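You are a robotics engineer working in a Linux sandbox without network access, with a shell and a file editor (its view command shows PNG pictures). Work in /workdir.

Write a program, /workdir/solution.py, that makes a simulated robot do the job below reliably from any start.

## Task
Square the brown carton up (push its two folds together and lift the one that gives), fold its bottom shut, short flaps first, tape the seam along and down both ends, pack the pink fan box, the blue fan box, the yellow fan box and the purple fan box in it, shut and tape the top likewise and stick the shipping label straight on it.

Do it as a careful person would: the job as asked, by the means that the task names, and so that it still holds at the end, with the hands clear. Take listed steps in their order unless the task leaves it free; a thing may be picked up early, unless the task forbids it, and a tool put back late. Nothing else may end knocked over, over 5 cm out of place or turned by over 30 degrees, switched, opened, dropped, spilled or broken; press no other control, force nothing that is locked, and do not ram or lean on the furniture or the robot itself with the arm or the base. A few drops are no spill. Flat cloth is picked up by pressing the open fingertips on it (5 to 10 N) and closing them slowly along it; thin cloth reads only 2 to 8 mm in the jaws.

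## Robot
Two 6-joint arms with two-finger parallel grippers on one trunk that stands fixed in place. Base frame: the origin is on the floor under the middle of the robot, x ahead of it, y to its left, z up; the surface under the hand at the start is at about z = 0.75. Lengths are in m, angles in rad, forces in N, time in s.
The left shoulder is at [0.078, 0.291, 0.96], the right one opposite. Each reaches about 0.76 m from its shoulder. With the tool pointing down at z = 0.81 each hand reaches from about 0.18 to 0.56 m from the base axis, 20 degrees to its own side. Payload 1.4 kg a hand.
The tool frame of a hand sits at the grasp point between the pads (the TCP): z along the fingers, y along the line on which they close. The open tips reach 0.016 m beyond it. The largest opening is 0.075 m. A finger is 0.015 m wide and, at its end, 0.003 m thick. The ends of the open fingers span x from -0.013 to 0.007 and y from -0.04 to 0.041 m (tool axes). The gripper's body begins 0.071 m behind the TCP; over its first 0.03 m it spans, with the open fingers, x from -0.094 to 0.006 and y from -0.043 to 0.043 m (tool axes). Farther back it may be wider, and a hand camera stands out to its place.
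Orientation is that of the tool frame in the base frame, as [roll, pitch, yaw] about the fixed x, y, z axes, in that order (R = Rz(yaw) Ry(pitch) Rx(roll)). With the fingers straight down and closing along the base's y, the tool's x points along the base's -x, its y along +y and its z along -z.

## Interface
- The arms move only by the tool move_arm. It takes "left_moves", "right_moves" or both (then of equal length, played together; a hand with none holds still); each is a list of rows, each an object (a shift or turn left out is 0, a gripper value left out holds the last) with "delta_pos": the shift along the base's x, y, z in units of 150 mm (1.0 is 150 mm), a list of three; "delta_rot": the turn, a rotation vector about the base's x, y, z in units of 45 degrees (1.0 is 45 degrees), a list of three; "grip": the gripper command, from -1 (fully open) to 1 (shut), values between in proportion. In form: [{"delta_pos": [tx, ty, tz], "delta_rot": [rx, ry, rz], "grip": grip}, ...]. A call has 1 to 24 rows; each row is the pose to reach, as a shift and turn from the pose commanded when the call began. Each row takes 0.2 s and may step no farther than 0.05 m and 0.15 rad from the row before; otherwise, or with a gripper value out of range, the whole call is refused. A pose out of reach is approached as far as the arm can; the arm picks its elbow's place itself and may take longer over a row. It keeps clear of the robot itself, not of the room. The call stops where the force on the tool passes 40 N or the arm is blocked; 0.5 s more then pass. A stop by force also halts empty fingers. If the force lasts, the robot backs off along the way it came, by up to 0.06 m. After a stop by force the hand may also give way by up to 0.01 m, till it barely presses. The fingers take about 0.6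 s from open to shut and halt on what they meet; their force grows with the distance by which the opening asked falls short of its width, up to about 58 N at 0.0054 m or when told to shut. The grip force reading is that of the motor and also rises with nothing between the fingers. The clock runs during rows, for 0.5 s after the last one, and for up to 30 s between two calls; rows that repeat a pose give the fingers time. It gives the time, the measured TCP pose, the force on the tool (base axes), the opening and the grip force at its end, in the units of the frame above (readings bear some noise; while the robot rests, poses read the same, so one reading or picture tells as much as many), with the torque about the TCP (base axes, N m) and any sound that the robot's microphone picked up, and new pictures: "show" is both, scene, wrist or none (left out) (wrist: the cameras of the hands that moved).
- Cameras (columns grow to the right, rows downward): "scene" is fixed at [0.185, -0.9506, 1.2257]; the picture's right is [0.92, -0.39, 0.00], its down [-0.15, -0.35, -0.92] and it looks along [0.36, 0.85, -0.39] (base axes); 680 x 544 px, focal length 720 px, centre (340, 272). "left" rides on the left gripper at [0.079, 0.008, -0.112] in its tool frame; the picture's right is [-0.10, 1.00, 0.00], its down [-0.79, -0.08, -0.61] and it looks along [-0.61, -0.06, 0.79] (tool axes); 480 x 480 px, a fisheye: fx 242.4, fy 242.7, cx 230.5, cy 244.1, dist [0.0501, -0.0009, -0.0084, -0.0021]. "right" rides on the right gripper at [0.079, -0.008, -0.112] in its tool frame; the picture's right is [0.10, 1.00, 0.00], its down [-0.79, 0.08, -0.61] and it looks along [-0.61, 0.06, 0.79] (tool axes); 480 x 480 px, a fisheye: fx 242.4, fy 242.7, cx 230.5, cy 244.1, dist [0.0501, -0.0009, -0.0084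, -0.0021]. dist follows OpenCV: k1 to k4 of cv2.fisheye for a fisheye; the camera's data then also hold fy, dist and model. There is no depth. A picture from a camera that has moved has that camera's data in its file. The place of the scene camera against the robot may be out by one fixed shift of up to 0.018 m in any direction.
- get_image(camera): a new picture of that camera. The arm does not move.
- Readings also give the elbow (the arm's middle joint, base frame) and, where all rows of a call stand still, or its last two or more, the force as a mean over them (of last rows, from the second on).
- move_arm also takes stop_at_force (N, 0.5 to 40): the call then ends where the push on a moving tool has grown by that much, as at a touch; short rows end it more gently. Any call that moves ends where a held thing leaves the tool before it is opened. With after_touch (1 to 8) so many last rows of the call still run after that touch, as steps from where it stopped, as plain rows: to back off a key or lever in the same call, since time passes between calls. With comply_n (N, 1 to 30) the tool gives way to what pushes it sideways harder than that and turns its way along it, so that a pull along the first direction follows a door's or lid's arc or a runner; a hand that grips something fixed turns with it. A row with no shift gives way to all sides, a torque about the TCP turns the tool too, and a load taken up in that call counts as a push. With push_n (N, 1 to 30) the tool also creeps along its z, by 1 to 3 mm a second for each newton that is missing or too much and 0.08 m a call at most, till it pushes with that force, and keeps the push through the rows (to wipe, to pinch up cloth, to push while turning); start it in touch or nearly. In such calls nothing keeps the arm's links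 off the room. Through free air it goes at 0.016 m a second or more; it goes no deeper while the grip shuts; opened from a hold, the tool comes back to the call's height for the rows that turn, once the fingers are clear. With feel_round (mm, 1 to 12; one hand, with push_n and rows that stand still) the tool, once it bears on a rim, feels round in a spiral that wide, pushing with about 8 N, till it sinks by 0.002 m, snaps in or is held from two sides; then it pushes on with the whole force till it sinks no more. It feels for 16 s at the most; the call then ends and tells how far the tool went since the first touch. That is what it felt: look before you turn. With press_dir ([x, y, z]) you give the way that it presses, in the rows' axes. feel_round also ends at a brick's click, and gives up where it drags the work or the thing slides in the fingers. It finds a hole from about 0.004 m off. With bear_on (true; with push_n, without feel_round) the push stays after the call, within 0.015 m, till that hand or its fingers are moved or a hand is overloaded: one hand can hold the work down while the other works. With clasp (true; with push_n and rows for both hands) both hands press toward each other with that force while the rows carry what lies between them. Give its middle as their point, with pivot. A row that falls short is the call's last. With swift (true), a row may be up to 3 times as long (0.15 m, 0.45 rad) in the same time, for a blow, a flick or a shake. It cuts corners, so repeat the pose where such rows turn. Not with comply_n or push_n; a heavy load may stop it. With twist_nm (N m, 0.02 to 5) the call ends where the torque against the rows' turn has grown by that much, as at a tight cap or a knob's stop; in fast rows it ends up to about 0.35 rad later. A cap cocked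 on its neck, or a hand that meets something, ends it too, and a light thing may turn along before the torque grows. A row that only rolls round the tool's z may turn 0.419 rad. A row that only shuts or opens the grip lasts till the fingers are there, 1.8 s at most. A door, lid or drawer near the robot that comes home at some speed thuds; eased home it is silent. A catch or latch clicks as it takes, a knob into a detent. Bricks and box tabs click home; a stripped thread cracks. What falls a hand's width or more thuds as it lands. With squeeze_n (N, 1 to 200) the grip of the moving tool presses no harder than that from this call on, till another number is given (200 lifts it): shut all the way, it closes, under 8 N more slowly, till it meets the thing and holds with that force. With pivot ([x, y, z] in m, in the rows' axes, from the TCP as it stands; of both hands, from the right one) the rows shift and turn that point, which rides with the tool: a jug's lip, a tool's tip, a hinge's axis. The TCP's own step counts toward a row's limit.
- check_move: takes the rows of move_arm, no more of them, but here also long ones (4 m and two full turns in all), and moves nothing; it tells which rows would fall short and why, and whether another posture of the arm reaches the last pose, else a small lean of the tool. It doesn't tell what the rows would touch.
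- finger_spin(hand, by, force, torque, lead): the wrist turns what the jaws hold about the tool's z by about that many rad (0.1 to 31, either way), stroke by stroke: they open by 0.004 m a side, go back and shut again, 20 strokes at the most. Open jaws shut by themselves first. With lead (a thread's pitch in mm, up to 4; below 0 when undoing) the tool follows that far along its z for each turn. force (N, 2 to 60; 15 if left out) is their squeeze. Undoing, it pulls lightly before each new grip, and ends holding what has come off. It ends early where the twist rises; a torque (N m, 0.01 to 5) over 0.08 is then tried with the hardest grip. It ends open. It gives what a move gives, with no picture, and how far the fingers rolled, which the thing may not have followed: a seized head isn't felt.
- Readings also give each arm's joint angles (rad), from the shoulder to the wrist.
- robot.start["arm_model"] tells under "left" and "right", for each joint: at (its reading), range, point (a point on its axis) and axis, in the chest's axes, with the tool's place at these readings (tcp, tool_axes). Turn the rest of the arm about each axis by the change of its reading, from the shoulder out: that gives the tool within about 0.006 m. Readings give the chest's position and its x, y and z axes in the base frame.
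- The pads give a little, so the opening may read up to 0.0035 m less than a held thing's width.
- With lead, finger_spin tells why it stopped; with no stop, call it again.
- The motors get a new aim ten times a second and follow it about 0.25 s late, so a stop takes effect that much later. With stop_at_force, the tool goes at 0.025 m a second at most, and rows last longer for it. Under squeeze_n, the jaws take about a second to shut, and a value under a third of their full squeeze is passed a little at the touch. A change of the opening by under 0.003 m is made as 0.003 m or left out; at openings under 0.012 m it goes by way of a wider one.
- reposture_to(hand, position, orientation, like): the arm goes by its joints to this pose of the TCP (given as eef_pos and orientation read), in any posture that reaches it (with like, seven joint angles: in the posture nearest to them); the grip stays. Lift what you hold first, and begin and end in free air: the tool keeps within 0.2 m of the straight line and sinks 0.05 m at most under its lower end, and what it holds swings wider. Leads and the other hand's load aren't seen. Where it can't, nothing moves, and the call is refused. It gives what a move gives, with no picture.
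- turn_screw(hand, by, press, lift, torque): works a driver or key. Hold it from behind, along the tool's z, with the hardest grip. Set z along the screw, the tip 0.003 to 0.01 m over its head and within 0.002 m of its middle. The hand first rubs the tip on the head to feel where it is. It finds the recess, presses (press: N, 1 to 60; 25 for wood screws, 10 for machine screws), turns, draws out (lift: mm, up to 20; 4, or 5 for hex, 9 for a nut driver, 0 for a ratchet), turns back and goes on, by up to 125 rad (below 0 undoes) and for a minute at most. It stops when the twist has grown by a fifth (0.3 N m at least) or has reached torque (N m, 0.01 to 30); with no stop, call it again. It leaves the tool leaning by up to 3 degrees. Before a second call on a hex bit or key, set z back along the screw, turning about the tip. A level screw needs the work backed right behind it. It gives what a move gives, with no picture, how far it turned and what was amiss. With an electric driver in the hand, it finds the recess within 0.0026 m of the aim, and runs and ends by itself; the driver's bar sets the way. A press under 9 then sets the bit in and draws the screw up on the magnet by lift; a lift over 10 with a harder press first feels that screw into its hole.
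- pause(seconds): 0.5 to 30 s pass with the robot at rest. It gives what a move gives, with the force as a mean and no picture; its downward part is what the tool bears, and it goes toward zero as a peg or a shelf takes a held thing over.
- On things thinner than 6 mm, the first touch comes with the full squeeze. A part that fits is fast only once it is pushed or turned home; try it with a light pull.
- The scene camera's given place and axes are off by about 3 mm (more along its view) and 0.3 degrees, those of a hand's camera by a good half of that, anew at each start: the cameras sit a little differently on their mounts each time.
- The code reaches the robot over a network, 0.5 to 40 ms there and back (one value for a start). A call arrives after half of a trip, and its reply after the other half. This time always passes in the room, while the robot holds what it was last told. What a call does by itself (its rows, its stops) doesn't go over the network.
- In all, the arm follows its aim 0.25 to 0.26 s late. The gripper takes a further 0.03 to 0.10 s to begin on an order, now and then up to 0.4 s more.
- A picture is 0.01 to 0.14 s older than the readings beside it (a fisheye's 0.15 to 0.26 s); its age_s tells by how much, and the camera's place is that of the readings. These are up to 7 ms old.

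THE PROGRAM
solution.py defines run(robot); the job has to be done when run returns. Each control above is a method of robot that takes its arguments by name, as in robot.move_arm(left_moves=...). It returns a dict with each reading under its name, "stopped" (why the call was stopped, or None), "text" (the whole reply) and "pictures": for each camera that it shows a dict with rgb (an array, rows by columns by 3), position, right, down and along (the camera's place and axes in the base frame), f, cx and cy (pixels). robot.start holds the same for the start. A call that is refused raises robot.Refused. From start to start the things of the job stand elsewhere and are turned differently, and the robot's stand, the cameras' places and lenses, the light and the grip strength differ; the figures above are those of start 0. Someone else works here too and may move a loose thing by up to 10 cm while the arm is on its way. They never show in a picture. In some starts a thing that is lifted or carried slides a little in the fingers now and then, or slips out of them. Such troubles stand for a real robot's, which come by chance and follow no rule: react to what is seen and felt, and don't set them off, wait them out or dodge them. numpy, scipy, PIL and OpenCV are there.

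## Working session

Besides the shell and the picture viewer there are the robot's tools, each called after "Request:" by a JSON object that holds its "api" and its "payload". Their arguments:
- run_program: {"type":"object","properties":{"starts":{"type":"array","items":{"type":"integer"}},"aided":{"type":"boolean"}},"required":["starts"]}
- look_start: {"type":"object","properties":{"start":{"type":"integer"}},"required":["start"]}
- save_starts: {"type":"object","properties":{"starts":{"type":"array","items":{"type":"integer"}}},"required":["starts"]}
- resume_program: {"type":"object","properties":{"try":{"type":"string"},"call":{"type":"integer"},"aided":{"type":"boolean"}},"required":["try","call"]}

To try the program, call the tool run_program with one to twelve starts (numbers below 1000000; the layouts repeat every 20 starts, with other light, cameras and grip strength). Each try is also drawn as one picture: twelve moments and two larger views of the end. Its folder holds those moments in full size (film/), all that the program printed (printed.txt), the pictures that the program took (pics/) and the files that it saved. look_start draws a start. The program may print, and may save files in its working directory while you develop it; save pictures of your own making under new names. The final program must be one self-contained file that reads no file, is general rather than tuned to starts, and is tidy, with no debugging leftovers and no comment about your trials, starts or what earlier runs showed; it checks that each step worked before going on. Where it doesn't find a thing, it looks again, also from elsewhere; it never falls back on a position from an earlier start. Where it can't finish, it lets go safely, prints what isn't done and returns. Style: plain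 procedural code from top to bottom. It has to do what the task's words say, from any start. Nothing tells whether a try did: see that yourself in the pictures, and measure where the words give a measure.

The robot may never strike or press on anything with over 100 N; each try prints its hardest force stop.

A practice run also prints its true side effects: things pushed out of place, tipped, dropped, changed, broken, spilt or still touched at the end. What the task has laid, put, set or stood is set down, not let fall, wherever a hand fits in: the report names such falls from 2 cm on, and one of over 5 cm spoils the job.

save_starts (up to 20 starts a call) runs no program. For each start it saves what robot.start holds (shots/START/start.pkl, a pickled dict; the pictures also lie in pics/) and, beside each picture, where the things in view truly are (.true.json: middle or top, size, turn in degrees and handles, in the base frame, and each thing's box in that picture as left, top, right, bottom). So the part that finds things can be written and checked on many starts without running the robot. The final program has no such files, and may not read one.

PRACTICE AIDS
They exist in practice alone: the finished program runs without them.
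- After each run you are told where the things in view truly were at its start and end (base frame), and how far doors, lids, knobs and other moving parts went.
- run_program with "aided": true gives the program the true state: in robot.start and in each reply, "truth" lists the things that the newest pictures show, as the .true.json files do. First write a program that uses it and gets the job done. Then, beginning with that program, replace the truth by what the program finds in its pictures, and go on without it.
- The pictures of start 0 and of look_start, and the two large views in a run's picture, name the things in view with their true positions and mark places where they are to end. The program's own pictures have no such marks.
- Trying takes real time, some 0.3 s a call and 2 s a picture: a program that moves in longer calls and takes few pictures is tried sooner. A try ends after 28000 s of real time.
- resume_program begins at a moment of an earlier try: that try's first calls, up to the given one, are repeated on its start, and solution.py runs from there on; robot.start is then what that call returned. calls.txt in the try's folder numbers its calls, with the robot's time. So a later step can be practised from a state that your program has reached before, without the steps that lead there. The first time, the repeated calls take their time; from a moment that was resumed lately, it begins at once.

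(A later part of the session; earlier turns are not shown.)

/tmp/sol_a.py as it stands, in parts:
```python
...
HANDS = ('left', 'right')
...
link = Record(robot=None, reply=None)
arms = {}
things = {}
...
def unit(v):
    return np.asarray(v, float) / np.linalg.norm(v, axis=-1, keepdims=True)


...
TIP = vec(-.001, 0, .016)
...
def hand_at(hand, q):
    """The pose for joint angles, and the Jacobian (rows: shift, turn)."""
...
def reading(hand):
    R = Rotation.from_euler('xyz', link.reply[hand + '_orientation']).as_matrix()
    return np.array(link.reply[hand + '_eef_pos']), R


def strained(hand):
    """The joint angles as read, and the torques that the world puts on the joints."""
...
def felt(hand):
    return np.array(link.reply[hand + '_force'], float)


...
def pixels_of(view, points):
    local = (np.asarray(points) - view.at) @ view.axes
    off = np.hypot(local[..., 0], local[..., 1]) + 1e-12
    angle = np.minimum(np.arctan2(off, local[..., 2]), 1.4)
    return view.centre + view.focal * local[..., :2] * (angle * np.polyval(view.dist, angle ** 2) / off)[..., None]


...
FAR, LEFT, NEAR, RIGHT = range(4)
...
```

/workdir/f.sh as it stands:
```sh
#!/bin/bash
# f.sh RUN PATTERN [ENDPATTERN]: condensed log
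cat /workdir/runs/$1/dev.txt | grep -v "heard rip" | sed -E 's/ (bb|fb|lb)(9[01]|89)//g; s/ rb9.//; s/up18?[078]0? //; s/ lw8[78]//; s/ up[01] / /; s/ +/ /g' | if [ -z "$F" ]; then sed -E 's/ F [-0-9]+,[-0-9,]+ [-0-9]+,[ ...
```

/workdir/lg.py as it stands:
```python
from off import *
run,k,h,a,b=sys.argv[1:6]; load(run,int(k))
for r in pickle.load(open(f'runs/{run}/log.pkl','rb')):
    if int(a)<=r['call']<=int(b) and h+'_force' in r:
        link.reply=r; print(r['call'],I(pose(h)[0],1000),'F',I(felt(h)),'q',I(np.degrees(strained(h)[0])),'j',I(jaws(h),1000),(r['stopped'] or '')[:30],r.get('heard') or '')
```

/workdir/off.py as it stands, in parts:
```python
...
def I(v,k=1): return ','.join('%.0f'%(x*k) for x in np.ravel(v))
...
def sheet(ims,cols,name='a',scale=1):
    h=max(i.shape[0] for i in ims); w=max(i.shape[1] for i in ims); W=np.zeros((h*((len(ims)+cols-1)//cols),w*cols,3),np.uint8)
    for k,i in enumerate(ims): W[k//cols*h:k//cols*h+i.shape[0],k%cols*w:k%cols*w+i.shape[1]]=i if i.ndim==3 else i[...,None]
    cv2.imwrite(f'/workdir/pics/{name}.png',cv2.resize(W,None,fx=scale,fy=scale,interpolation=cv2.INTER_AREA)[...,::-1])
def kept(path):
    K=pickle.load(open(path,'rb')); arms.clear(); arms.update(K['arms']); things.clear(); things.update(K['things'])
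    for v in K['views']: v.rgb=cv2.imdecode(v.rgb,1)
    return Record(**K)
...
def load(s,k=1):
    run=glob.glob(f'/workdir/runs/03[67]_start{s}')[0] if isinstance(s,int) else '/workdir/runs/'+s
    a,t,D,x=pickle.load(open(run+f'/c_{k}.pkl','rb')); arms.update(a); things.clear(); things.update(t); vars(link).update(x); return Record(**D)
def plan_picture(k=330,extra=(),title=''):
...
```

```bash
cd /workdir && python3 lg.py 065_start22 5 left 161 176; python3 lg.py 065_start22 5 right 168 176; cat off.py | head -60; cat parts/p3_see.py | sed -n '/^def look(/,$p'; cat sc.py
```

```text
161 301,-55,906 F -3,5,2 q -55,2,135,-14,-4,-1 j 75  
162 287,-34,903 F 1,-1,-1 q -55,-3,141,-14,-4,-1 j 75  
163 233,83,1056 F 2,-1,-0 q -55,-42,128,48,-9,98 j 75  
164 233,83,1056 F 1,0,0 q -55,-41,128,48,-10,98 j 75  
165 233,83,1056 F -0,0,-0 q -55,-42,128,48,-9,98 j 75  
166 233,83,1056 F 1,-1,-0 q -55,-41,128,48,-9,98 j 75  
167 334,-37,1016 F -1,1,-0 q -45,-0,106,38,-29,100 j 75  
168 334,-37,1016 F 0,-0,0 q -45,-0,106,38,-29,100 j 75  
169 334,-37,1016 F -1,0,0 q -45,-0,106,38,-29,100 j 75  
170 334,-37,1016 F -1,-1,-0 q -45,-0,106,38,-28,100 j 75  
171 312,-28,1034 F 2,-1,2 q -46,-1,100,40,-27,49 j 2 stopped in row 9 (left hand):  
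172 323,-39,1050 F -1,1,-0 q -46,-1,99,37,-26,49 j 2  
173 266,-49,1050 F 1,-1,1 q -51,11,78,66,-10,-58 j 2  
174 250,-41,1030 F 2,-2,2 q -50,5,90,58,-14,-60 j 2  
175 249,-40,1029 F 0,-0,0 q -50,5,90,58,-14,-60 j 2  
176 254,-57,1000 F 1,-1,3 q -51,7,95,51,-13,-61 j 2  
168 444,-302,1001 F 1,1,-0 q -23,16,93,68,65,-84 j 2  
169 263,-155,1051 F 1,-0,1 q 16,-28,114,61,21,21 j 2  
170 263,-155,1051 F 1,-0,1 q 16,-28,114,61,21,21 j 2  
171 263,-155,1050 F -0,1,1 q 16,-28,114,61,21,21 j 2 stopped in row 9 (left hand):  
172 263,-155,1051 F -0,0,0 q 16,-28,114,61,21,21 j 2  
173 263,-155,1051 F -0,-0,-0 q 16,-28,114,61,21,21 j 2  
174 263,-155,1051 F -0,-0,0 q 16,-28,114,61,21,21 j 2  
175 404,-326,1034 F -0,1,-1 q -11,9,79,80,24,-64 j 2  
176 415,-312,1000 F 0,-1,0 q -9,9,87,71,23,-61 j 2  
"""offline helpers: from off import *"""
import glob,pickle,sys,time
for _f in sorted(glob.glob('/workdir/parts/p*.py')): exec(compile(open(_f).read(),_f,'exec'))
np.set_printoptions(precision=3,suppress=True,linewidth=200)
def I(v,k=1): return ','.join('%.0f'%(x*k) for x in np.ravel(v))
def old_views(run):
    L=pickle.load(open(f'/workdir/runs/{run}/log.pkl','rb')); connect(Record(start=L[0])); V=[]; T={}
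    for r in L:
        for t in r.get('truth',[]): T[t['name']]=t
        for h in HANDS:
            if h in r.get('pictures',{}): link.reply=r; V.append(newest_view(h))
    return V,T
def outline(im,view,b,col=(255,0,255),k=1):
    c,R,h=b
    for ax in range(3):
        for s,t in product((-1,1),(-1,1)):
            P=np.roll(np.c_[np.linspace(-1,1,12),np.full(12,s),np.full(12,t)],ax,1)*h@R.T+c
            cv2.polylines(im,[((pixels_of(view,P)+.5)*k*16-8).astype(np.int32)],False,col,1,cv2.LINE_AA,4)
def sheet(ims,cols,name='a',scale=1):
    h=max(i.shape[0] for i in ims); w=max(i.shape[1] for i in ims); W=np.zeros((h*((len(ims)+cols-1)//cols),w*cols,3),np.uint8)
    for k,i in enumerate(ims): W[k//cols*h:k//cols*h+i.shape[0],k%cols*w:k%cols*w+i.shape[1]]=i if i.ndim==3 else i[...,None]
    cv2.imwrite(f'/workdir/pics/{name}.png',cv2.resize(W,None,fx=scale,fy=scale,interpolation=cv2.INTER_AREA)[...,::-1])
def kept(path):
    K=pickle.load(open(path,'rb')); arms.clear(); arms.update(K['arms']); things.clear(); things.update(K['things'])
    for v in K['views']: v.rgb=cv2.imdecode(v.rgb,1)
    return Record(**K)
def keep(*a): pass
def say(*a): print(*a)
note=say
def surveyed(s): return kept(glob.glob(f'/workdir/runs/03[67]_start{s}/k*survey.pkl')[0])
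def top_view(views,z,x0=.1,x1=.95,y0=-.85,y1=.55,cell=.004):
    g=np.stack(np.meshgrid(np.arange(x1,x0,-cell),np.arange(y1,y0,-cell),[z],indexing='ij'),-1)[:,:,0]
    A=np.array([np.where(sampled(v,np.float32(~hidden(v)),g)[...,None]>.9,sampled(v,v.rgb,g),np.nan) for v in views])
    import warnings; warnings.simplefilter('ignore')
    return np.nan_to_num(np.nanmedian(A,0)).astype(np.uint8)
def load(s,k=1):
    run=glob.glob(f'/workdir/runs/03[67]_start{s}')[0] if isinstance(s,int) else '/workdir/runs/'+s
    a,t,D,x=pickle.load(open(run+f'/c_{k}.pkl','rb')); arms.update(a); things.clear(); things.update(t); vars(link).update(x); return Record(**D)
def plan_picture(k=330,extra=(),title=''):
    W=np.full((int(.85*k),int(1.25*k),3),255,np.uint8)
    def P(p): return (int((.48-p[1])*k),int((.9-p[0])*k))
    col=dict(pink=(255,100,160),blue=(0,0,255),yellow=(200,180,0),purple=(140,0,200),carton=(160,100,0),gun=(255,0,0),label=(0,140,140))
    def draw(b,c): cv2.polylines(W,[cv2.convexHull(np.array([P(p) for p in corners_of(b)]))],True,c,1)
    for n,t in things.items():
        for b in t.blocks: draw(b,col.get(n,(130,130,130)))
    for b in extra: draw(b,(0,190,0))
    draw(FIXED[0],(0,0,0)); t=things['table']; cv2.polylines(W,[np.array([P((t.near,-1)),P((t.near,t.left)),P((1,t.left))])],False,(0,120,0),1)
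    for h in HANDS: cv2.circle(W,P(SHOULDER[h]),int(.52*k),(215,215,215),1)
    cv2.putText(W,str(title),(5,20),0,.6,(0,0,0)); return W
def loadp(p):
    a,t,D,x=pickle.load(open(p,'rb')); arms.update(a); things.clear(); things.update(t); vars(link).update(x)
def look(hand, points, earlier=(), steepness=45):
    """Takes a free hand to where its camera sees the points well, from another side than the earlier views."""
    q = np.random.default_rng(len(earlier)).uniform(LOW + [1.2, .6, .7, .15, .2, .15], HIGH - [1.2, .7, .15, .15, .2, .15],
                                                    (30000, 6))
    q[0] = here = joints_for(hand, *arms[hand].goal[:2])[0]
    q[1::2] = here + (q[1::2] - here) * .4
    marks = arm_shape(hand, q, 0, Record(balls=np.c_[LENS[hand] + np.eye(4, 3), np.zeros(4)]))[:, :4, :3]
    lens, axes = marks[:, 3], marks[:, :3] - marks[:, 3:]
    sight = points - lens[:, None]
    local = unit(sight @ axes.transpose(0, 2, 1))
    down, across = np.degrees(np.arctan2(-local[..., 0], local[..., 2])), np.degrees(np.arcsin(local[..., 1]))
    shown = (np.hypot(down - 37, across) < 53) & ((down < 29) | (abs(across) > down / 2 + 12))
    toward = points.mean(0) - lens
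    score = (3 * shown.mean(1) - 3 * abs(np.linalg.norm(toward, axis=1) - .3) - np.linalg.norm((q - here) * SWEEP, axis=1)
             - abs(np.degrees(np.arcsin(-unit(toward)[:, 2])) - steepness) / 40)
    for view in earlier:
        score += np.minimum(np.linalg.norm(unit(toward) - unit(points.mean(0) - view.at), axis=1), 1)
    order = np.argsort(-score)[:500]
    balls, neighbour = arm_shape(hand, q[order], jaws(hand), arms[hand].load), shape_now(OTHER[hand])
    room = np.min([gap_to_blocks(balls, obstacles() + [TABLE_TOP]), gap_between(balls, neighbour) - .025,
                   gap_to_robot(balls)], axis=0)
    order = order[room > .02][:60]
    for n in order:
        way = lens[n] + np.linspace(.2, .9, 8)[:, None] * sight[n, :, None]
        score[n] -= 2 * (gap_between(np.pad(way, [(0, 0), (0, 0), (0, 1)]), neighbour) < .005).mean()
    for n in order[np.argsort(-score[order])]:
        goal = hand_at(hand, q[n])[:2]
        if np.allclose(joints_for(hand, *goal)[0], q[n]) and joints_for(hand, *goal)[1] > .05:
            travel(hand, goal)
            return snap(hand)
    return []


def look_around(points, hands=HANDS, steepness=45, earlier=()):
    views = list(earlier)
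    for hand in hands:
        views += look(hand, points, views, steepness)
    return views


def corners_of(shape):
    centre, R, half = shape
    return centre + (CORNERS * half) @ R.T


from off import *
ims=[]
for p in sys.argv[1:]:
    K=kept(glob.glob('runs/'+p+'*carton.pkl')[0]); c,m=find_carton(things['carton'],K.views,*K.extra); k=things['carton']
    print('prior',I(k.at,1000),I([k.angle,k.shear]),'fit',I(c.at,1000),I([c.angle,c.shear]),I(c.upper),m)
    for v in K.views:
        im=v.rgb.copy()
        for b in c.plates: outline(im,v,b)
        ims.append(im)
sheet(ims,len(ims) if len(ims)<4 else 4,scale=1 if len(ims)<4 else .75)
```

```bash
cd /workdir && ./f.sh 065_start21 "== 12" | cut -c1-140; grep work runs/065_start21/dev.txt; python3 lg.py 065_start21 12 right 446 464; cat > /tmp/v.py <<'E'
from off import *
K=kept(sorted(glob.glob('runs/065_start21/k045*'))[0])
sheet([plan_picture(380)]+[v.rgb for v in K.views],3)
print(things['blue'].place, things['table'].near, things['table'].left)
E
rm pics/a.png; PYTHONPATH=. python3 /tmp/v.py; ls runs/065_start21/k04*
```

```text
#367 == 12 pack_boxes t=771
#373 again pink 1 0.66 -1,-1,-180
#375 drag pink 8 -79,10,0 5,-3,5
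#377 again pink 1 0.64 1,-2,0
#383 again pink 1 0.67 2,2,-181
#385 pick pink 0,0,1 0,-0,1 14
#393 down pink 245,-25,60 1,-1,4 -1,0,-1
#404 again pink 1 0.82 1,-0,-0
#407 pick pink 0,-0,1 0,-0,0 18
#418 in d1,-4,4 d-2,1,7 C 404,-158,802 y-141/0 old ft-56
#421 up -6,-55,-25 d1,-4,4 d-2,-1,-3 C 404,-158,802 y-141/0 old ft-56
#428 again blue 1 0.75 -4,25,2
#430 again blue 2 0.37 -5,24,3
#434 again blue 1 0.61 3,-2,-1
#437 pick blue 1,-1,0 0,-1,-0 29
#443 down blue 270,125,90 2,-1,3 -1,-1,-1
#450 again blue 1 0.76 -1,3,-180
#454 pick blue -0,1,-1 -0,-1,0 37
#456 STOP stopped in row 6 (right hand): the held thing left the tool; the commanded pose is now the measured one
#458 again blue 1 0.98 -1,5,175
#464 FAIL Stuck failed to move the right arm pack_boxes:1903 pack:1879 fetch:1041 travel:441 attempts:38
#47 work 40,-16,38 -14,8,105,71,19
446 281,-456,978 F -0,-1,1 q -36,-25,125,44,1,-1 j 72  
447 281,-456,978 F 0,-1,-1 q -36,-25,125,44,1,-1 j 72  
448 446,60,1029 F -2,-3,-2 q 40,27,65,44,10,4 j 72  
449 270,112,847 F -1,-3,-0 q 65,50,57,65,4,-25 j 72  
450 269,112,847 F -1,-0,-1 q 65,50,58,65,4,-25 j 72  
451 269,113,846 F -1,-1,-0 q 65,51,56,66,4,-25 j 72  
452 268,110,777 F -1,-4,1 q 65,55,65,53,4,-25 j 72  
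453 269,115,775 F -1,-1,1 q 65,56,64,54,4,-25 j 72  
454 269,115,775 F -0,-1,0 q 65,55,64,53,4,-25 j 72  
455 268,114,775 F -1,-2,-1 q 65,56,64,54,3,-25 j 49  
456 268,110,841 F -1,-4,-0 q 65,52,55,67,3,-25 j 14 stopped in row 6 (right hand): 
457 259,87,840 F 1,2,0 q 65,52,56,72,3,-25 j 0  
458 258,85,840 F 0,-0,0 q 65,53,56,72,3,-25 j 0  
459 258,85,840 F -0,0,-0 q 65,53,56,72,3,-25 j 0  
460 256,74,840 F 2,4,-0 q 64,49,62,70,3,-21 j 72  
461 272,106,836 F 1,3,0 q 64,48,63,61,3,-21 j 72  
462 284,131,843 F 2,4,-1 q 64,48,63,55,3,-21 j 72  
463 295,158,844 F -2,-1,0 q 64,47,64,47,3,-21 j 72  
464 284,132,852 F 1,3,0 q 64,47,61,57,3,-21 j 72  
runs/065_start21/k0404_pink.pkl
runs/065_start21/k0415_inhand.pkl
runs/065_start21/k0421_packed.pkl
runs/065_start21/k0428_blue.pkl
runs/065_start21/k0430_blue.pkl
runs/065_start21/k0434_blue.pkl
runs/065_start21/k0450_blue.pkl
runs/065_start21/k0458_blue.pklTraceback (most recent call last):
  File "/tmp/v.py", line 1, in <module>
    from off import *
  File "/workdir/off.py", line 3, in <module>
    for _f in sorted(glob.glob('/workdir/parts/p*.py')): exec(compile(open(_f).read(),_f,'exec'))
                                                         ~~~~^^^^^^^^^^^^^^^^^^^^^^^^^^^^^^^^^^^^
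  File "/workdir/parts/p0_head.py", line 9, in <module>
    import cv2
ModuleNotFoundError: No module named 'cv2'
```

View /workdir/pics/a.png

```text
The path /workdir/pics/a.png does not exist. Please provide a valid path.
```

```bash
cd /workdir && cat > v.py <<'E'
from off import *
load('065_start21',12)
L=pickle.load(open('runs/065_start21/log.pkl','rb'))
for r in L:
    if 452<=r['call']<=464 and 'right_force' in r:
        link.reply=r; q,t=strained('right'); tcp,R=reading('right'); f=felt('right'); m=r['right_moment']-np.cross(R@TIP,f)
        print(r['call'],I(hand_at('right',q)[2].T@np.r_[f,m],100),I(r['right_moment'],100))
        if r['stopped']: print(r['text'][:600])
for run in ('065_start21','065_start22','065_start20','065_start24','065_start26'):
  L=pickle.load(open(f'runs/{run}/log.pkl','rb'))
  for h in HANDS:
    T=[]
    for r in L[:46]:
        link.reply=r; q,t=strained(h); tcp,R=reading(h); f=felt(h); m=r[h+'_moment']-np.cross(R@TIP,f); T.append(hand_at(h,q)[2].T@np.r_[f,m])
    print(run,h,I(np.abs(T).max(0),100),I(np.median(np.abs(T),0),100))
E
python3 v.py
```

```text
452 -27,15,93,91,-8,4 2,1,1
453 9,-27,6,21,3,5 1,-1,-2
454 -4,5,16,14,-0,-3 1,2,4
455 1,89,87,40,3,6 5,-2,-2
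456 -18,57,117,100,-4,1 3,1,5
t: 949.8
left_eef_pos: [0.2321, 0.4979, 0.9946]
left_orientation: [3.134, 0.597, -2.266]
left_force: [0.2, -0.5, 1.0]
left_moment: [-0.02, 0.01, 0.01]
left_gripper_width: 0.072
left_gripper_force: 0.1
left_joint angles: [-0.845, -0.421, 0.0, 2.164, 0.803, 1.595, 0.026]
left_elbow: [0.0021, 0.2341, 1.201]
right_eef_pos: [0.2641, 0.1177, 0.8616]
right_orientation: [3.133, 0.117, -1.572]
right_force: [-1.4, -4.0, -0.4]
right_moment: [0.03, 0.01, 0.05]
right_gripper_width: 0.014
right_gripper_force: 0.0
right_joint angles: [1.136, 0.908, 0.0, 0.97, 1.161, 1.515, -0.431]
right_elbow: [0.156, -0.092
457 -12,-23,-64,-59,-6,-1 -3,-1,-4
458 -22,-8,-8,-6,-10,-2 2,-3,0
459 10,-1,-5,-7,7,-2 5,2,2
460 -10,-23,-114,-111,-4,-6 -3,2,-2
461 15,-40,-90,-71,5,-1 -6,2,-2
462 -21,-10,-103,-104,-9,-7 -6,1,-2
463 42,8,47,46,13,5 0,0,1
464 4,-51,-98,-79,0,-6 -1,0,1
065_start21 left 69,39,55,43,33,15 12,11,11,8,8,2
065_start21 right 42,99,80,55,27,13 10,11,20,11,6,3
065_start22 left 126,111,142,113,32,27 13,16,24,14,6,3
065_start22 right 110,60,119,87,50,17 14,14,24,14,6,2
065_start20 left 71,61,90,57,25,19 13,9,19,9,7,3
065_start20 right 61,32,73,66,34,15 9,9,16,10,4,2
065_start24 left 91,103,104,69,39,20 14,12,19,10,6,3
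065_start24 right 152,87,137,96,47,26 13,10,14,10,8,3
065_start26 left 77,74,123,86,26,16 12,14,22,10,8,2
065_start26 right 78,60,109,81,30,17 11,9,18,11,6,2
```

```bash
cd /workdir && ./f.sh 065_start31 "== 7" | cut -c1-190; grep work runs/065_start31/dev.txt; python3 lg.py 065_start31 7 right 212 220; python3 - <<'E'
from off import *
load('065_start31',8)
for h in HANDS: print(I(arms[h].base,1000),I(arms[h].trim,1000))
print(things['gun'].place if 'gun' in things else link.parked.place, things['leaflet'].blocks[0][0], things['label'].place, things['table'].left)
E
```

```text
#205 == 7 take_gun t=407
#210 again gun 1 0.78 -3,-6,-1
#213 pick gun 0,-0,1 0,-0,-1 15
#216 STOP stopped in row 24 (right hand): the arm was blocked; the commanded pose is now the measured one
#222 == 8 tape_seam t=436
#223 -136,-45,87,0,0 at -3,-150,-42 h1,8,-6 d1,0,0 d-1,-10,3 C 409,-175,886 y37/0 bb72 fb80 lb92 rb101
#224 -136,-45,87,5,0 at -3,-138,-44 h-1,9,-5 d-2,6,-2 d-1,-4,1 C 403,-168,886 y37/0 bb76 fb82 rb101
#225 -136,-10,87,4,0 at -6,-138,-13 h-1,8,-5 d-2,7,-3 d-2,-3,-4 C 403,-168,886 y37/0 bb76 fb82 rb101
#226 -112,25,70,0,0 at 0,-117,33 h2,6,-5 d0,6,-2 d0,-4,7 C 403,-168,886 y37/0 bb75 fb82 rb101
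#227 -102,12,73,0,9 at -1,-111,15 h2,6,-6 d-2,10,-6 d1,-6,2 C 403,-168,886 y37/0 bb87 fb86 rb101
#227 hold ('50', -115, 68, 30) 32
#228 off d-2,2,-4 d1,-5,2 C 403,-168,886 y37/0 bb87 fb86 rb101
#232 112,12,38,0,7 at -5,105,15 h4,2,-3 d-2,1,5 d-0,-6,1 C 403,-168,886 y37/0 old bb88 fb88 rb101
#233 140,-30,36,0,0 at -4,137,-28 h3,2,-2 d-1,2,3 d0,-6,4 C 403,-168,886 y37/0 old bb88 fb88 rb101
#234 136,-30,36,-4,1 at -9,131,-30 h3,4,-3 d1,2,4 d-3,-5,-2 C 403,-168,886 y37/0 old bb88 fb88 rb101
#235 136,-45,36,-4,2 at -9,131,-46 h4,4,-3 d0,3,3 d-3,-6,-2 C 403,-168,886 y37/0 old bb88 fb88 rb101
#236 136,-45,45,-4,1 at -8,131,-48 h3,4,-4 d-2,3,2 d-2,-5,-4 C 403,-168,886 y37/0 old bb88 fb88 rb101
#237 heard snap
#237 137,-45,55,-4,1 at -5,132,-46 h2,4,-4 d-2,2,2 d-2,-3,-2 C 403,-168,886 y37/0 old bb88 fb88 rb101
#238 140,-45,62,-4,1 at -4,135,-44 h2,5,-4 d1,3,2 d-1,-4,1 C 403,-168,886 y37/0 old bb88 fb88 rb101
#239 152,-45,36,0,0 at -5,147,-46 h5,3,-3 d1,3,3 d-1,-6,0 C 403,-168,886 y37/0 old bb88 fb88 rb101
#240 == 9 lay_gun_down t=481
#242 free d-2,5,-8 d1,-6,-2 C 403,-168,886 y37/0 old bb88 fb88 rb101
#250 down gun 500,-440,50 1,-2,2 -1,0,-3
#253 == 10 flip t=512
#261 seen 394,-166,887 y36 s89 90,90,90,90 0.88 C 403,-168,886 y37/0 bb88 fb88 rb101
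#261 turn 70 (0, 0)
#261 clasp 6 ((90, 34, 0), '0,-35,0') ((0, -40, -90), '0,-35,0') 0.075
#268 [1] 0.5 2 1,1,-8 -2,1,-1 C 403,-168,886 y36/0 old bb88 fb88 rb101
#269 [1] 7.0 1 1,-0,-3 -1,1,-0 C 403,-169,887 y36/-0 old bb88 fb88 rb101
#270 [2] 7.0 2 2,-2,-7 -2,0,-5 C 402,-170,918 y36/-15 up165 old bb88 fb88 rb101
#271 [3, 4, 5, 6] 7.0 -3 -5,-3,-0 -0,-2,-2 C 378,-123,857 y41/22 up158 old bb88 fb88 rb100
#272 [7] 7.0 -3 -3,-5,15 1,-2,-1 C 374,-119,822 y42/45 up135 old bb88 fb88 rb100
#281 seen 403,-167,876 y69 s89 90,90,90,90 0.95 C 412,-167,874 y-198/88 up90 old bb88 fb88 rb100
#281 turn 50 (0, 0)
#281 clasp 26 ((-60, -40, 45), '0,0,0') ((300, 34, 0), '0,0,0') 0.002
#286 [1] 0.5 0 1,1,2 -0,1,1 C 414,-168,874 y-198/88 up90 bb88 fb88 rb100
#287 [1] 7.0 -1 1,-0,2 -1,1,1 C 414,-168,874 y-198/88 up90 bb88 fb88 rb100
#288 [2] 7.0 -1 -2,0,-11 -7,3,-8 C 409,-168,913 y-117/88 up88 bb88 fb88 rb100
#289 [3, 4, 5, 6] 7.0 0 -4,1,-8 -1,-2,-4 C 401,-158,914 y-126/1 up4 bb88 fb88
#290 [7] 7.0 1 0,-1,11 -3,1,9 C 403,-158,806 y-127/0 up2 bb88 fb88
#300 seen 394,-157,803 y-128 s88 90,90,90,90 0.97 C 403,-158,806 y-128/0 up2 bb88 fb88
#305 top 153 0,0,0
#306 turn 39.0 (0, 0)
#306 clasp 18 ((-60, -55, 45), '0,-35,0') ((120, 34, 0), '0,-35,0') 0.002
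#314 [1] 0.5 2 -1,0,-4 -3,-0,-1 C 402,-159,806 y-129/0 up2 old bb88 fb88
#315 [1] 7.0 2 -1,2,-5 -2,-0,0 C 403,-158,806 y-128/0 up2 old bb88 fb88
#316 [2] 7.0 2 -6,6,-17 4,-3,-6 C 404,-155,828 y-126/10 up11 old bb88 fb88
#317 [3, 4, 5, 6] 7.0 2 -1,4,-11 0,-1,-2 C 398,-168,830 y-133/11 up11 old bb88 fb88
#318 [7] 7.0 3 0,3,-4 0,-1,3 C 398,-168,806 y-133/0 up2 old bb88 fb88
#327 seen 403,-161,803 y40 s93 0,0,0,0 0.97 C 410,-162,806 y-140/0 up2 old bb88 fb88
#327 == 11 splay_near_flap t=678
#327 fold left (0.02, -45) 89
#328 fold right (-0.02, (0, 0), (0, 0), 120) 21
#337 0 100 d1,1,-5 d8,1,-3 C 409,-162,806 y-139/0 up2 old bb88 fb88 ft-4
#338 0 99 d1,1,-5 d1,3,-5 C 409,-162,806 y-139/0 up2 old bb88 fb88 ft-24
#340 1 132 d-1,1,-3 d8,3,-4 C 408,-162,806 y-139/0 up2 old bb88 fb88 ft-34
#341 0 135 d-3,1,-2 d8,3,-4 C 408,-163,806 y-139/0 up2 old bb88 fb88 ft-51
#342 0 131 d-5,0,-0 d7,2,-4 C 408,-163,806 y-138/0 up2 old bb88 fb88 ft-70
#343 0 128 d-6,0,0 d10,2,-1 C 408,-163,806 y-138/0 up2 old bb88 fb88 ft-88
#344 0 122 d-7,1,1 d9,2,0 C 408,-164,806 y-138/0 up2 old bb88 fb88 ft-111
#345 out d-0,2,-5 d-0,2,-2 C 408,-163,806 y-139/0 up2 old bb88 fb88 ft-57
#356 seen 400,-165,803 y41 s93 -4,0,-52,0 0.97 C 408,-163,806 y-139/0 up2 bb88 fb88 ft-57
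#356 == 12 pack_boxes t=729
#363 again pink 1 0.66 3,1,0
#366 pick pink 0,0,1 0,0,0 30
#371 down pink 320,100,30 3,-2,4 3,-0,2
#381 again pink 1 0.66 -1,1,-0
#384 pick pink -0,-0,-1 0,0,-1 34
#397 in d-2,-1,-0 d-1,1,2 C 408,-164,806 y-139/0 old bb88 fb88 ft-57
#400 up -3,-60,-26 d-2,-1,-0 d4,-5,-4 C 406,-164,806 y-140/0 up2 old bb88 fb88 ft-57
#404 again blue 1 0.62 3,-1,-1
#407 pick blue 0,-1,-1 0,-0,0 30
#414 down blue 320,100,30 1,-0,4 1,-1,-0
#423 again blue 1 0.62 -4,3,1
#428 pick blue 0,1,0 0,-1,-0 34
#440 in d-1,-1,3 d1,6,4 C 406,-166,806 y-139/0 up2 old bb88 fb88 ft-57
#443 up -1,-89,-26 -2,-26,-27 d-1,-1,3 d-0,-1,-4 C 406,-166,806 y-139/0 up2 bb88 fb88 ft-57
#449 again yellow 1 0.90 0,1,0
#454 pick yellow 2,-1,1 -2,1,0 27
#460 down yellow 320,75,240 0,-1,6 1,1,0
#470 again yellow 1 0.63 -1,4,-180
#475 pick yellow -3,-5,-4 -1,-2,-0 45
#486 in d-3,-2,2 d-1,8,5 C 407,-166,806 y-140/0 up2 old bb88 fb88 ft-57
#489 up -0,-90,-26 1,-35,-26 1,22,-27 d-3,-2,2 d-0,2,-4 C 408,-168,806 y-139/0 up2 old bb88 fb88 ft-57
#498 again purple 1 0.65 2,0,0
#503 pick purple 2,-2,0 -3,-1,-0 30
#508 down purple 320,100,30 1,-1,3 0,0,-0
#518 again purple 1 0.62 -6,0,-1
#523 pick purple 2,3,3 -0,-1,1 34
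#536 in d0,-1,1 d-1,0,7 C 410,-168,806 y-138/0 old bb88 fb88 ft-56
#539 up -0,-88,-26 0,-37,-26 1,15,-28 -10,-43,14 d0,-1,1 d-2,1,-4 C 409,-169,806 y-139/0 up2 old bb88 fb88 ft-56
#539 == 13 shut_top t=1057
#547 seen 398,-168,803 y41 s93 2,0,-60,0 0.83 C 409,-169,806 y-139/0 up2 bb88 fb88 ft-56
#547 prop (15, 12, 150) 29
#547 fold left (0.042, (28, 16), (-8, 0), -115) 31
#548 fold right (-0.042, (10, 5), (25, 0), 90) 32
#554 0 100,100 d-0,-1,-1 d-0,-1,-3 C 409,-169,806 y-139/0 up2 bb88 fb88 ft-56
#555 0 96,99 d-1,-2,-1 d0,-1,-4 C 409,-169,806 y-139/0 up2 bb88 fb88 ft-56 lt16 rt15
#557 1 103,134 d1,-0,1 d1,-7,-3 C 409,-169,806 y-139/0 up2 bb88 fb88 ft-56 lt27 rt29
#558 0 105,144 d-1,-2,3 d1,-6,0 C 409,-169,806 y-139/0 up2 bb88 fb88 ft-56 lt42 rt45
#559 0 106,133 d-1,-6,4 d2,1,-5 C 409,-169,806 y-139/0 up2 bb88 fb88 ft-56 lt66 rt60
#560 0 111,119 d-1,-9,4 d0,3,-5 C 409,-169,806 y-139/0 up2 bb88 fb88 ft-56 lt81 rt75
#561 0 113,109 d3,-10,-0 d1,5,-5 C 409,-169,806 y-139/0 up2 bb88 fb88 ft-56 lt96 rt94
#562 prop d0,-12,1 d-4,7,-4 C 409,-169,806 y-139/0 up2 bb88 fb88 ft-56 lt98 rt94
#563 0 93 d-0,-7,-7 d-4,6,-3 C 409,-169,806 y-139/0 up2 bb88 fb88 ft-56 lt98 rt123
#564 0 80 d2,1,-8 d-5,7,-4 C 409,-169,806 y-139/0 up2 bb88 fb88 ft-56 lt98 rt151
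#568 3 190 d4,-9,1 d-6,7,-4 C 409,-169,806 y-139/0 up2 bb88 fb88 ft-56 lt98 rt149
#570 out d-1,-4,-2 d-5,6,-4 C 409,-169,805 y-139/0 up2 old bb88 fb88 ft-56 lt98 rt90
#570 fold left (0.035, (25, 8), (-45, -36), -90) 87
#576 0 100 d2,1,-7 d-5,8,-4 C 409,-169,805 y-139/0 up2 bb88 fb88 ft-56 lt98 rt90
#577 0 89 d-3,5,-6 d-7,6,-4 C 406,-172,805 y-136/0 up2 bb88 bt16 fb88 ft-56 lt98 rt90
#578 0 100 d7,5,-3 d-6,6,-4 C 406,-172,805 y-136/0 up2 bb88 bt23 fb88 ft-56 lt98 rt90
#580 1 133 d7,3,-2 d-6,6,-4 C 406,-172,805 y-136/0 up2 bb88 bt42 fb88 ft-56 lt98 rt90
#581 0 130 d7,1,-5 d-5,7,-4 C 406,-172,805 y-136/0 up2 bb88 bt67 fb88 ft-56 lt98 rt90
#582 0 122 d10,4,-6 d-5,6,-4 C 406,-172,805 y-136/0 up2 bb88 bt83 fb88 ft-56 lt98 rt90
#586 3 181 d12,3,6 d-4,3,-4 C 406,-172,805 y-136/0 up2 bb88 bt90 fb88 ft-56 lt98 rt90
#588 free d19,1,7 d1,3,-6 C 408,-170,805 y-136/0 up2 bb88 bt90 fb88 ft-56 lt90 rt90
#588 fold right (0.01, (30, 42), (-15, -15), 150) 50
#591 0 100 d19,1,6 d-15,2,-2 C 408,-170,805 y-136/0 up2 old bb88 bt90 fb88 ft-56 lt90 rt90
#592 0 90 d19,1,7 d3,5,3 C 408,-170,805 y-136/0 up2 old bb88 bt90 fb88 ft-21 lt90 rt90
#593 0 80 d19,2,6 d13,-1,4 C 408,-170,805 y-136/0 up2 old bb88 bt90 fb88 lt90 rt90
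#594 0 80 d19,2,6 d8,-3,-0 C 408,-170,805 y-136/0 up2 old bb88 bt90 fb88 ft21 lt90 rt90
#595 0 80 d19,1,10 d3,-2,-1 C 408,-170,805 y-136/0 up2 old bb88 bt90 fb88 ft40 lt90 rt90
#596 0 82 d19,1,6 d-1,-1,1 C 408,-170,805 y-136/0 up2 old bb88 bt90 fb88 ft63 lt90 rt90
#597 0 90 d20,1,6 d-3,-3,3 C 408,-170,805 y-136/0 up2 bb88 bt90 fb88 ft90 lt90 rt90
#598 spread d23,7,1 d-3,-2,3 C 408,-170,805 y-136/0 up2 bb88 bt90 fb88 ft90 lt90 rt90
#599 straddle d22,6,5 d-4,-2,3 C 408,-170,805 y-136/0 up2 bb88 bt90 fb88 ft90 lt90 rt90
#600 alone d18,4,7 d1,1,-5 C 407,-171,805 y-136/0 up2 old bb88 bt90 fb88 ft88 lt90 rt90
#600 == 14 take_gun t=1158
#605 again gun 1 0.83 6,1,0
#610 pick gun -1,1,-1 -0,1,-0 15
#619 == 15 tape_seam t=1190
#620 -136,-45,87,0,0 at -4,-136,-47 h0,8,-7 d17,3,7 d-0,-2,-3 C 407,-171,804 y-136/0 up2 old bt90 ft87 lt90 rt90
#621 -136,-45,87,5,0 at -3,-134,-46 h-0,9,-7 d17,4,7 d0,-0,-2 C 407,-171,804 y-136/0 up2 old bt90 ft87 lt90 rt90
#622 -136,-10,87,4,0 at -4,-135,-13 h0,7,-7 d17,3,7 d0,-1,-4 C 407,-171,804 y-136/0 up2 old bt90 ft87 lt90 rt90
#623 -112,25,70,0,0 at -4,-111,25 h2,7,-7 d17,3,6 d-0,-2,-0 C 407,-171,804 y-136/0 up2 old bt90 ft87 lt90 rt90
#624 -102,12,73,0,9 at -0,-111,15 h3,7,-8 d17,3,6 d2,-4,2 C 407,-171,804 y-136/0 up2 old bt90 ft88 lt90 rt90
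#624 FAIL Stuck the left hand cannot reach [ 0.484 -0.167 0.862] tape_seam:1700 best_of:493 ranked:478 <genexpr>:478 holding_options:1689 commanded_sh
#47 work 40,-16,38 13,143,187,144,-20
212 531,-408,761 F -1,0,2 q -23,48,86,35,12,107 j 50  
213 530,-408,760 F 0,-0,-1 q -23,48,86,35,12,107 j 50  
214 529,-407,756 F 0,-1,-0 q -23,48,87,34,11,107 j 22  
215 527,-403,821 F 0,1,-6 q -23,41,83,46,12,107 j 22  
216 634,-456,1028 F 1,0,-4 q -23,23,90,-7,17,35 j 22 stopped in row 24 (right hand) 
217 634,-452,1024 F -2,1,-5 q -23,23,91,-7,18,35 j 22  
218 518,-296,1071 F 2,-1,-3 q -15,-4,114,-4,46,-21 j 22  
219 516,-291,1075 F 1,0,-4 q -14,-5,113,-2,46,-21 j 22  
220 517,-291,1079 F -1,1,-4 q -14,-5,113,-2,46,-21 j 22  
-14,-0,1,-3,-18,-1 0,0,0
14,0,-3,9,-22,-0 1,-2,10
[ 0.5  -0.44 50.  ] [0.872 0.093 0.833] [ 0.734 -0.21  15.539] 0.4250000000000008
```

```bash
cd /workdir && for d in runs/06[0-5]_start*; do echo -n "${d##*/} "; grep -E " (alone) " $d/dev.txt | awk '{printf "%s ", $3}'; echo; done | awk 'NF>1' | column -c 200
```

```text
bash: column: command not found
```

```bash
cd /workdir && for d in runs/06[0-5]_start*; do echo -n "${d##*start} "; grep -E " (alone) " $d/dev.txt | awk '{printf "%s ", $3}'; echo; done | awk 'NF>1' | tr '\n' '|'
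```

```text
18 d9,-5,-1 |3 d12,-7,1 |5 d7,-3,5 |8 d2,-0,1 |3 d10,1,2 |20 d6,-4,3 d8,1,3 |21 d10,-5,2 |24 d11,-2,4 d10,2,3 |26 d7,-5,3 d13,-1,2 |29 d8,-4,4 d14,-0,3 |31 d12,-5,5 d18,4,7 |32 d12,-2,4 d12,3,4 |
```

```bash
cd /workdir && python3 - <<'E'
import glob,re
for d in sorted(glob.glob('runs/0[4-6]*_start*/dev.txt')):
    out=[]
    for l in open(d):
        w=l.split()
        if len(w)>3 and w[1]=='==': step=w[3]
        if len(w)>2 and w[1] in('again','hover'):
            v=[float(x) for x in (w[5] if w[1]=='again' else w[2]).split(',')]
            if abs(complex(v[0],v[1]))>22 and (w[1]=='hover' or w[3]=='1'): out.append(f"{w[0]}{step[:6]} {w[2] if w[1]=='again' else 'flat'} {abs(complex(v[0],v[1])):.0f}")
        if 'held thing left' in l: out.append(w[0]+'SLIP')
    if out: print(d.split('/')[1],' '.join(out))
E
```

```text
053_start7 #164take_g gun 90
055_start7 #376SLIP
057_start7 #341pack_b blue 72 #355SLIP
058_start10 #334SLIP
060_start18 #203SLIP #205take_g gun 48
060_start8 #511SLIP #513pack_b purple 69
065_start21 #428pack_b blue 25 #456SLIP
065_start22 #60make_r pink 63 #171SLIP
```

```bash
cd /workdir && cat parts/p3_see.py | sed -n '1,/^def look(/p'; cat > v.py <<'E'
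from off import *
ims=[]
for p in ['065_start31/k0261*','065_start31/k0539*','065_start31/k0400*']:
    K=kept(glob.glob('runs/'+p)[0]); ims+=[v.rgb for v in K.views]
sheet(ims,3,scale=.8)
E
rm -f pics/a.png; python3 v.py
```

```text
# ---------------------------------------------------------------- colours and outlines

TINTS = {'brown': (.26, -.31), 'orange': (.48, -.8), 'yellow': (.19, -.85), 'red': (1.06, -.09), 'pink': (.38, .09),
         'purple': (.4, .5), 'blue': (-.32, .28), 'floor': (-.14, -.09)}
CORNERS = np.array(list(product((-1, 1), repeat=3)), float)
EDGE_POINTS = np.array([p for p in product(np.linspace(-1, 1, 6), repeat=3) if (np.abs(p) == 1).sum() >= 2])
RIM_POINTS = np.array([Rx(angle) @ [0, 1, s] for angle in range(0, 360, 90) for s in np.arange(-1, 1, .4)])


def tint_of(rgb):
    """Log ratios of red and blue to green, which stay the same in light and shade."""
    logs = np.log(cv2.GaussianBlur(rgb.astype(np.float32), (0, 0), .9) + 3)
    return logs[..., ::2] - logs[..., 1:2]


def sampled(view, image, points):
    at = pixels_of(view, points).astype(np.float32)
    flat = at.reshape(-1, at.shape[-2], 2)
    return cv2.remap(image, flat[..., 0], flat[..., 1], cv2.INTER_LINEAR).reshape(at.shape[:-1] + image.shape[2:])


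def hidden(view):
    """The pixels that may show the robot itself or lie outside the lens."""
    mask = np.ones(view.rgb.shape[:2], np.uint8)
    cv2.circle(mask, tuple(view.centre.astype(int)), int(view.focal[0] * 1.08), 0, -1)
    cv2.fillPoly(mask, [OWN_HAND[2:]], 1)
    local = (view.balls[:, :3] - view.at) @ view.axes
    far = np.linalg.norm(local, axis=1)
    ahead = (local[:, 2] > .25 * far) & (far > .06)
    sizes = view.focal[0] * 1.25 * np.arcsin(np.minimum((view.balls[:, 3] + .004) / far, 1))
    for at, size in zip(pixels_of(view, view.balls[ahead, :3]), sizes[ahead]):
        cv2.circle(mask, tuple(at.astype(int)), int(size), 1, -1)
    return mask > 0


def learn_grey(views):
    """Notes the tint and the lightness of the bare table in each hand's camera."""
    spots = np.array(list(product(np.arange(.25, .7, .01), np.arange(-.6, .3, .01), [TABLE])))
    for hand in HANDS:
        seen = np.vstack([sampled(v, np.dstack([tint_of(v.rgb), np.log(np.float32(v.rgb.min(-1)) + 3)]), spots)
                          [sampled(v, np.float32(~hidden(v)), spots) > .9] for v in views if v.hand == hand])
        middle = np.zeros(3)
        for reach in (.3, .2, .12, .08, .06, .05):
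            middle = np.median(seen[np.linalg.norm((seen - middle)[:, :2], axis=1) < reach], axis=0)
        arms[hand].grey, arms[hand].light = middle[:2], middle[2]


def evidence(view, colours):
    """For each pixel: 1 where it has one of the colours, -1 where it is bare, and near 0 where they may be hidden."""
    if not hasattr(view, 'colour'):
        tint = tint_of(view.rgb) - np.float32(arms[view.hand].grey)
        pure = np.float32(list(TINTS.values()))
        along = tint @ pure.T
        share = along / (pure ** 2).sum(1)
        kept = np.clip(share, np.float32([.68 if name == 'orange' else 0 for name in TINTS]), 1.45)
        view.colour = (kept ** 2 * (pure ** 2).sum(1) - 2 * kept * along).argmin(-1)
        view.share = np.take_along_axis(share, view.colour[..., None], -1)[..., 0] * (view.colour < len(TINTS) - 1)
        view.trust = np.clip(cv2.blur(view.rgb.max(-1), (3, 3)) / np.float32(20) - .8, 0, 1)
        view.hidden = hidden(view)
    score = np.clip(view.share * 4 - 2, -1, 1)
    wanted = np.isin(view.colour, [list(TINTS).index(name) for name in colours])
    score = np.where(wanted, score, np.minimum(score, -.3))
    return np.float32(np.where(view.hidden, np.maximum(score, 0), score) * view.trust)


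def solid(shape):
    centre, R, half = shape
    return centre + (EDGE_POINTS * half) @ R.T


def plate(shape):
    """The rim of a block that is thin along its x."""
    centre, R, half = shape
    return centre + (RIM_POINTS * half) @ R.T


def drum(centre, R, radius, height):
    rim = np.array([(radius * cos(a), radius * sin(a), s * height / 2) for a in range(0, 360, 18) for s in (-1, 1)])
    return centre + rim @ R.T


def silhouette(view, bodies):
    """The pixels covered by plates and convex bodies."""
    mask = np.zeros(view.rgb.shape[:2], np.uint8)
    pixels = (pixels_of(view, np.vstack(bodies)) * 16).astype(np.int32)
    for points in np.split(pixels, np.cumsum([len(body) for body in bodies])[:-1]):
        cv2.fillPoly(mask, [points if len(points) == len(RIM_POINTS) else cv2.convexHull(points)], 1, cv2.LINE_8, 4)
    return mask


def climb(rate, start, steps, halvings=4):
    """Pattern search, along ever new directions, for the values that rate best."""
    x, steps, chance = np.array(start, float), np.diag(steps)[np.array(steps) > 0], np.random.default_rng(0)
    best = rate(x)
    for _ in range(halvings + 1):
        changes, idle = steps, 0
        for _ in range(16):
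            before = x
            for change in list(changes) + [None]:
                for trial in (x + change, x - change) if change is not None else (2 * x - before,):
                    score = rate(trial)
                    if score > best:
                        x, best = trial, score
                        break
            idle = idle + 1 if x is before else 0
            if idle == 2:
                break
            changes = np.linalg.qr(chance.normal(size=[len(steps)] * 2))[0] @ steps
        steps = steps / 2
    return x


def covered(views, images, bodies):
    return sum(cv2.sumElems(cv2.copyTo(image, silhouette(view, bodies)))[0] for view, image in zip(views, images))


def fit(model, starts, steps, views, images, spread=np.inf):
    """The values for which a model's outline best covers the evidence, and how well it does (up to 1)."""
    def rate(x):
        return covered(views, images, model(x)) - 20 * (((x - starts[0]) / spread) ** 2).sum()

    x = climb(rate, max((climb(rate, start, steps, 0) for start in starts), key=rate), np.array(steps) / 2, 3)
    inside = np.concatenate([image[silhouette(view, model(x)) > 0] for view, image in zip(views, images)])
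    return x, inside.sum() / (abs(inside).sum() + 100)


def spot_from_above(views, images, size, height, known):
    """Where (x, y, heading) a level rectangle of this size at this height shows best in the images."""
    cell = .005
    grid = np.stack(np.meshgrid(np.arange(.1, .9, cell), np.arange(-.75, .6, cell), [height], indexing='ij'), -1)[:, :, 0]
    votes = np.array([sampled(view, image, grid) for view, image in zip(views, images)])
    plan = votes.sum(0) / (abs(votes).sum(0) + .5)
    for place in known:
        plan -= np.float32(np.maximum(np.linalg.norm(grid[..., :2] - place[:2], axis=-1) - max(size) / 2 - .2, 0) * 5)
    reach = int(np.hypot(*size) / 2 / cell) + 1
    around = np.stack(np.meshgrid(*[np.arange(-reach, reach + 1) * cell] * 2, indexing='ij'), -1)
    found = []
    for angle in range(-90, 90, 6):
        stencil = np.float32(np.clip((np.array(size) / 2 - abs(around @ Rz(angle)[:2, :2])) / cell + .5, 0, 1).prod(-1))
        score = cv2.filter2D(plan, -1, stencil / stencil.sum(), borderType=cv2.BORDER_CONSTANT)
        found.append((score.max(), *grid.reshape(-1, 3)[score.argmax(), :2], angle))
    return np.array(max(found)[1:])


def look(hand, points, earlier=(), steepness=45):
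```

View /workdir/pics/a.png

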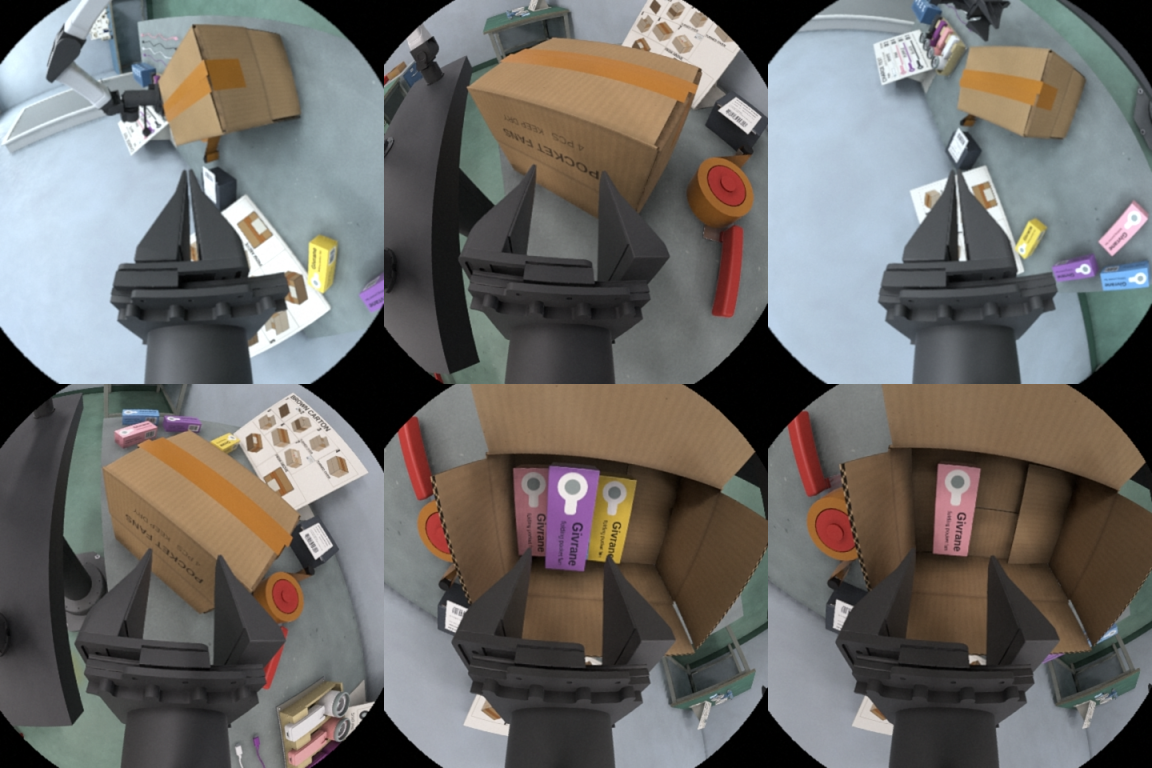

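```bash
cd /workdir && cat > v.py <<'E'
from off import *
ims=[]
for run in ['065_start31','065_start20','065_start24','065_start29']:
  for p in sorted(glob.glob(f'runs/{run}/k*carton.pkl')):
    K=kept(p); c=things['carton']
    if c.upper[FAR]<80 or c.R[2,2]<.9: continue
    v=max(K.views,key=lambda v:-unit(v.at-c.at)@c.R[:,1]); x,y=pixels_of(v,c.at+c.R@[0,-.122,.04]).astype(int).ravel(); x=np.clip(x,60,420);y=np.clip(y,60,420)
    ims.append(cv2.resize(v.rgb[y-60:y+60,x-60:x+60],None,fx=2.5,fy=2.5,interpolation=cv2.INTER_CUBIC))
sheet(ims,4)
E
rm -f pics/a.png; python3 v.py; python3 - <<'E'
import pickle,types
L=pickle.load(open('/workdir/runs/065_start20/log.pkl','rb'))
print({t['name'] for r in L for t in r.get('truth',[]) or []})
print([(r['call'],r['heard']) for r in L if r.get('heard')])
E
```

```text
{'brown carton front top flap', 'label feeder', 'small black plug', 'white test fan', 'yellow fan box', 'brown carton back top flap', 'pink test fan', 'brown carton left bottom flap', 'blue fan box', 'brown carton left top flap', 'red tape gun', 'small pink plug', 'brown carton', 'shipping label', 'brown carton back wall', 'brown carton front bottom flap', 'brown carton back bottom flap', 'brown carton right wall', 'brown carton right top flap', 'brown carton inside', 'small purple plug', 'brown carton right bottom flap', 'pink fan box', 'small white plug', 'carton leaflet', 'purple test fan', 'brown carton left wall', 'purple fan box'}
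[(224, 'rip'), (225, 'rip'), (227, 'rip'), (231, 'rip, rip, rip, rip'), (232, 'rip, rip, rip'), (234, 'rip'), (236, 'rip'), (237, 'snap'), (610, 'rip'), (611, 'rip'), (613, 'rip'), (617, 'rip, rip, rip'), (618, 'rip, rip, rip'), (620, 'rip'), (621, 'rip'), (623, 'snap')]
```

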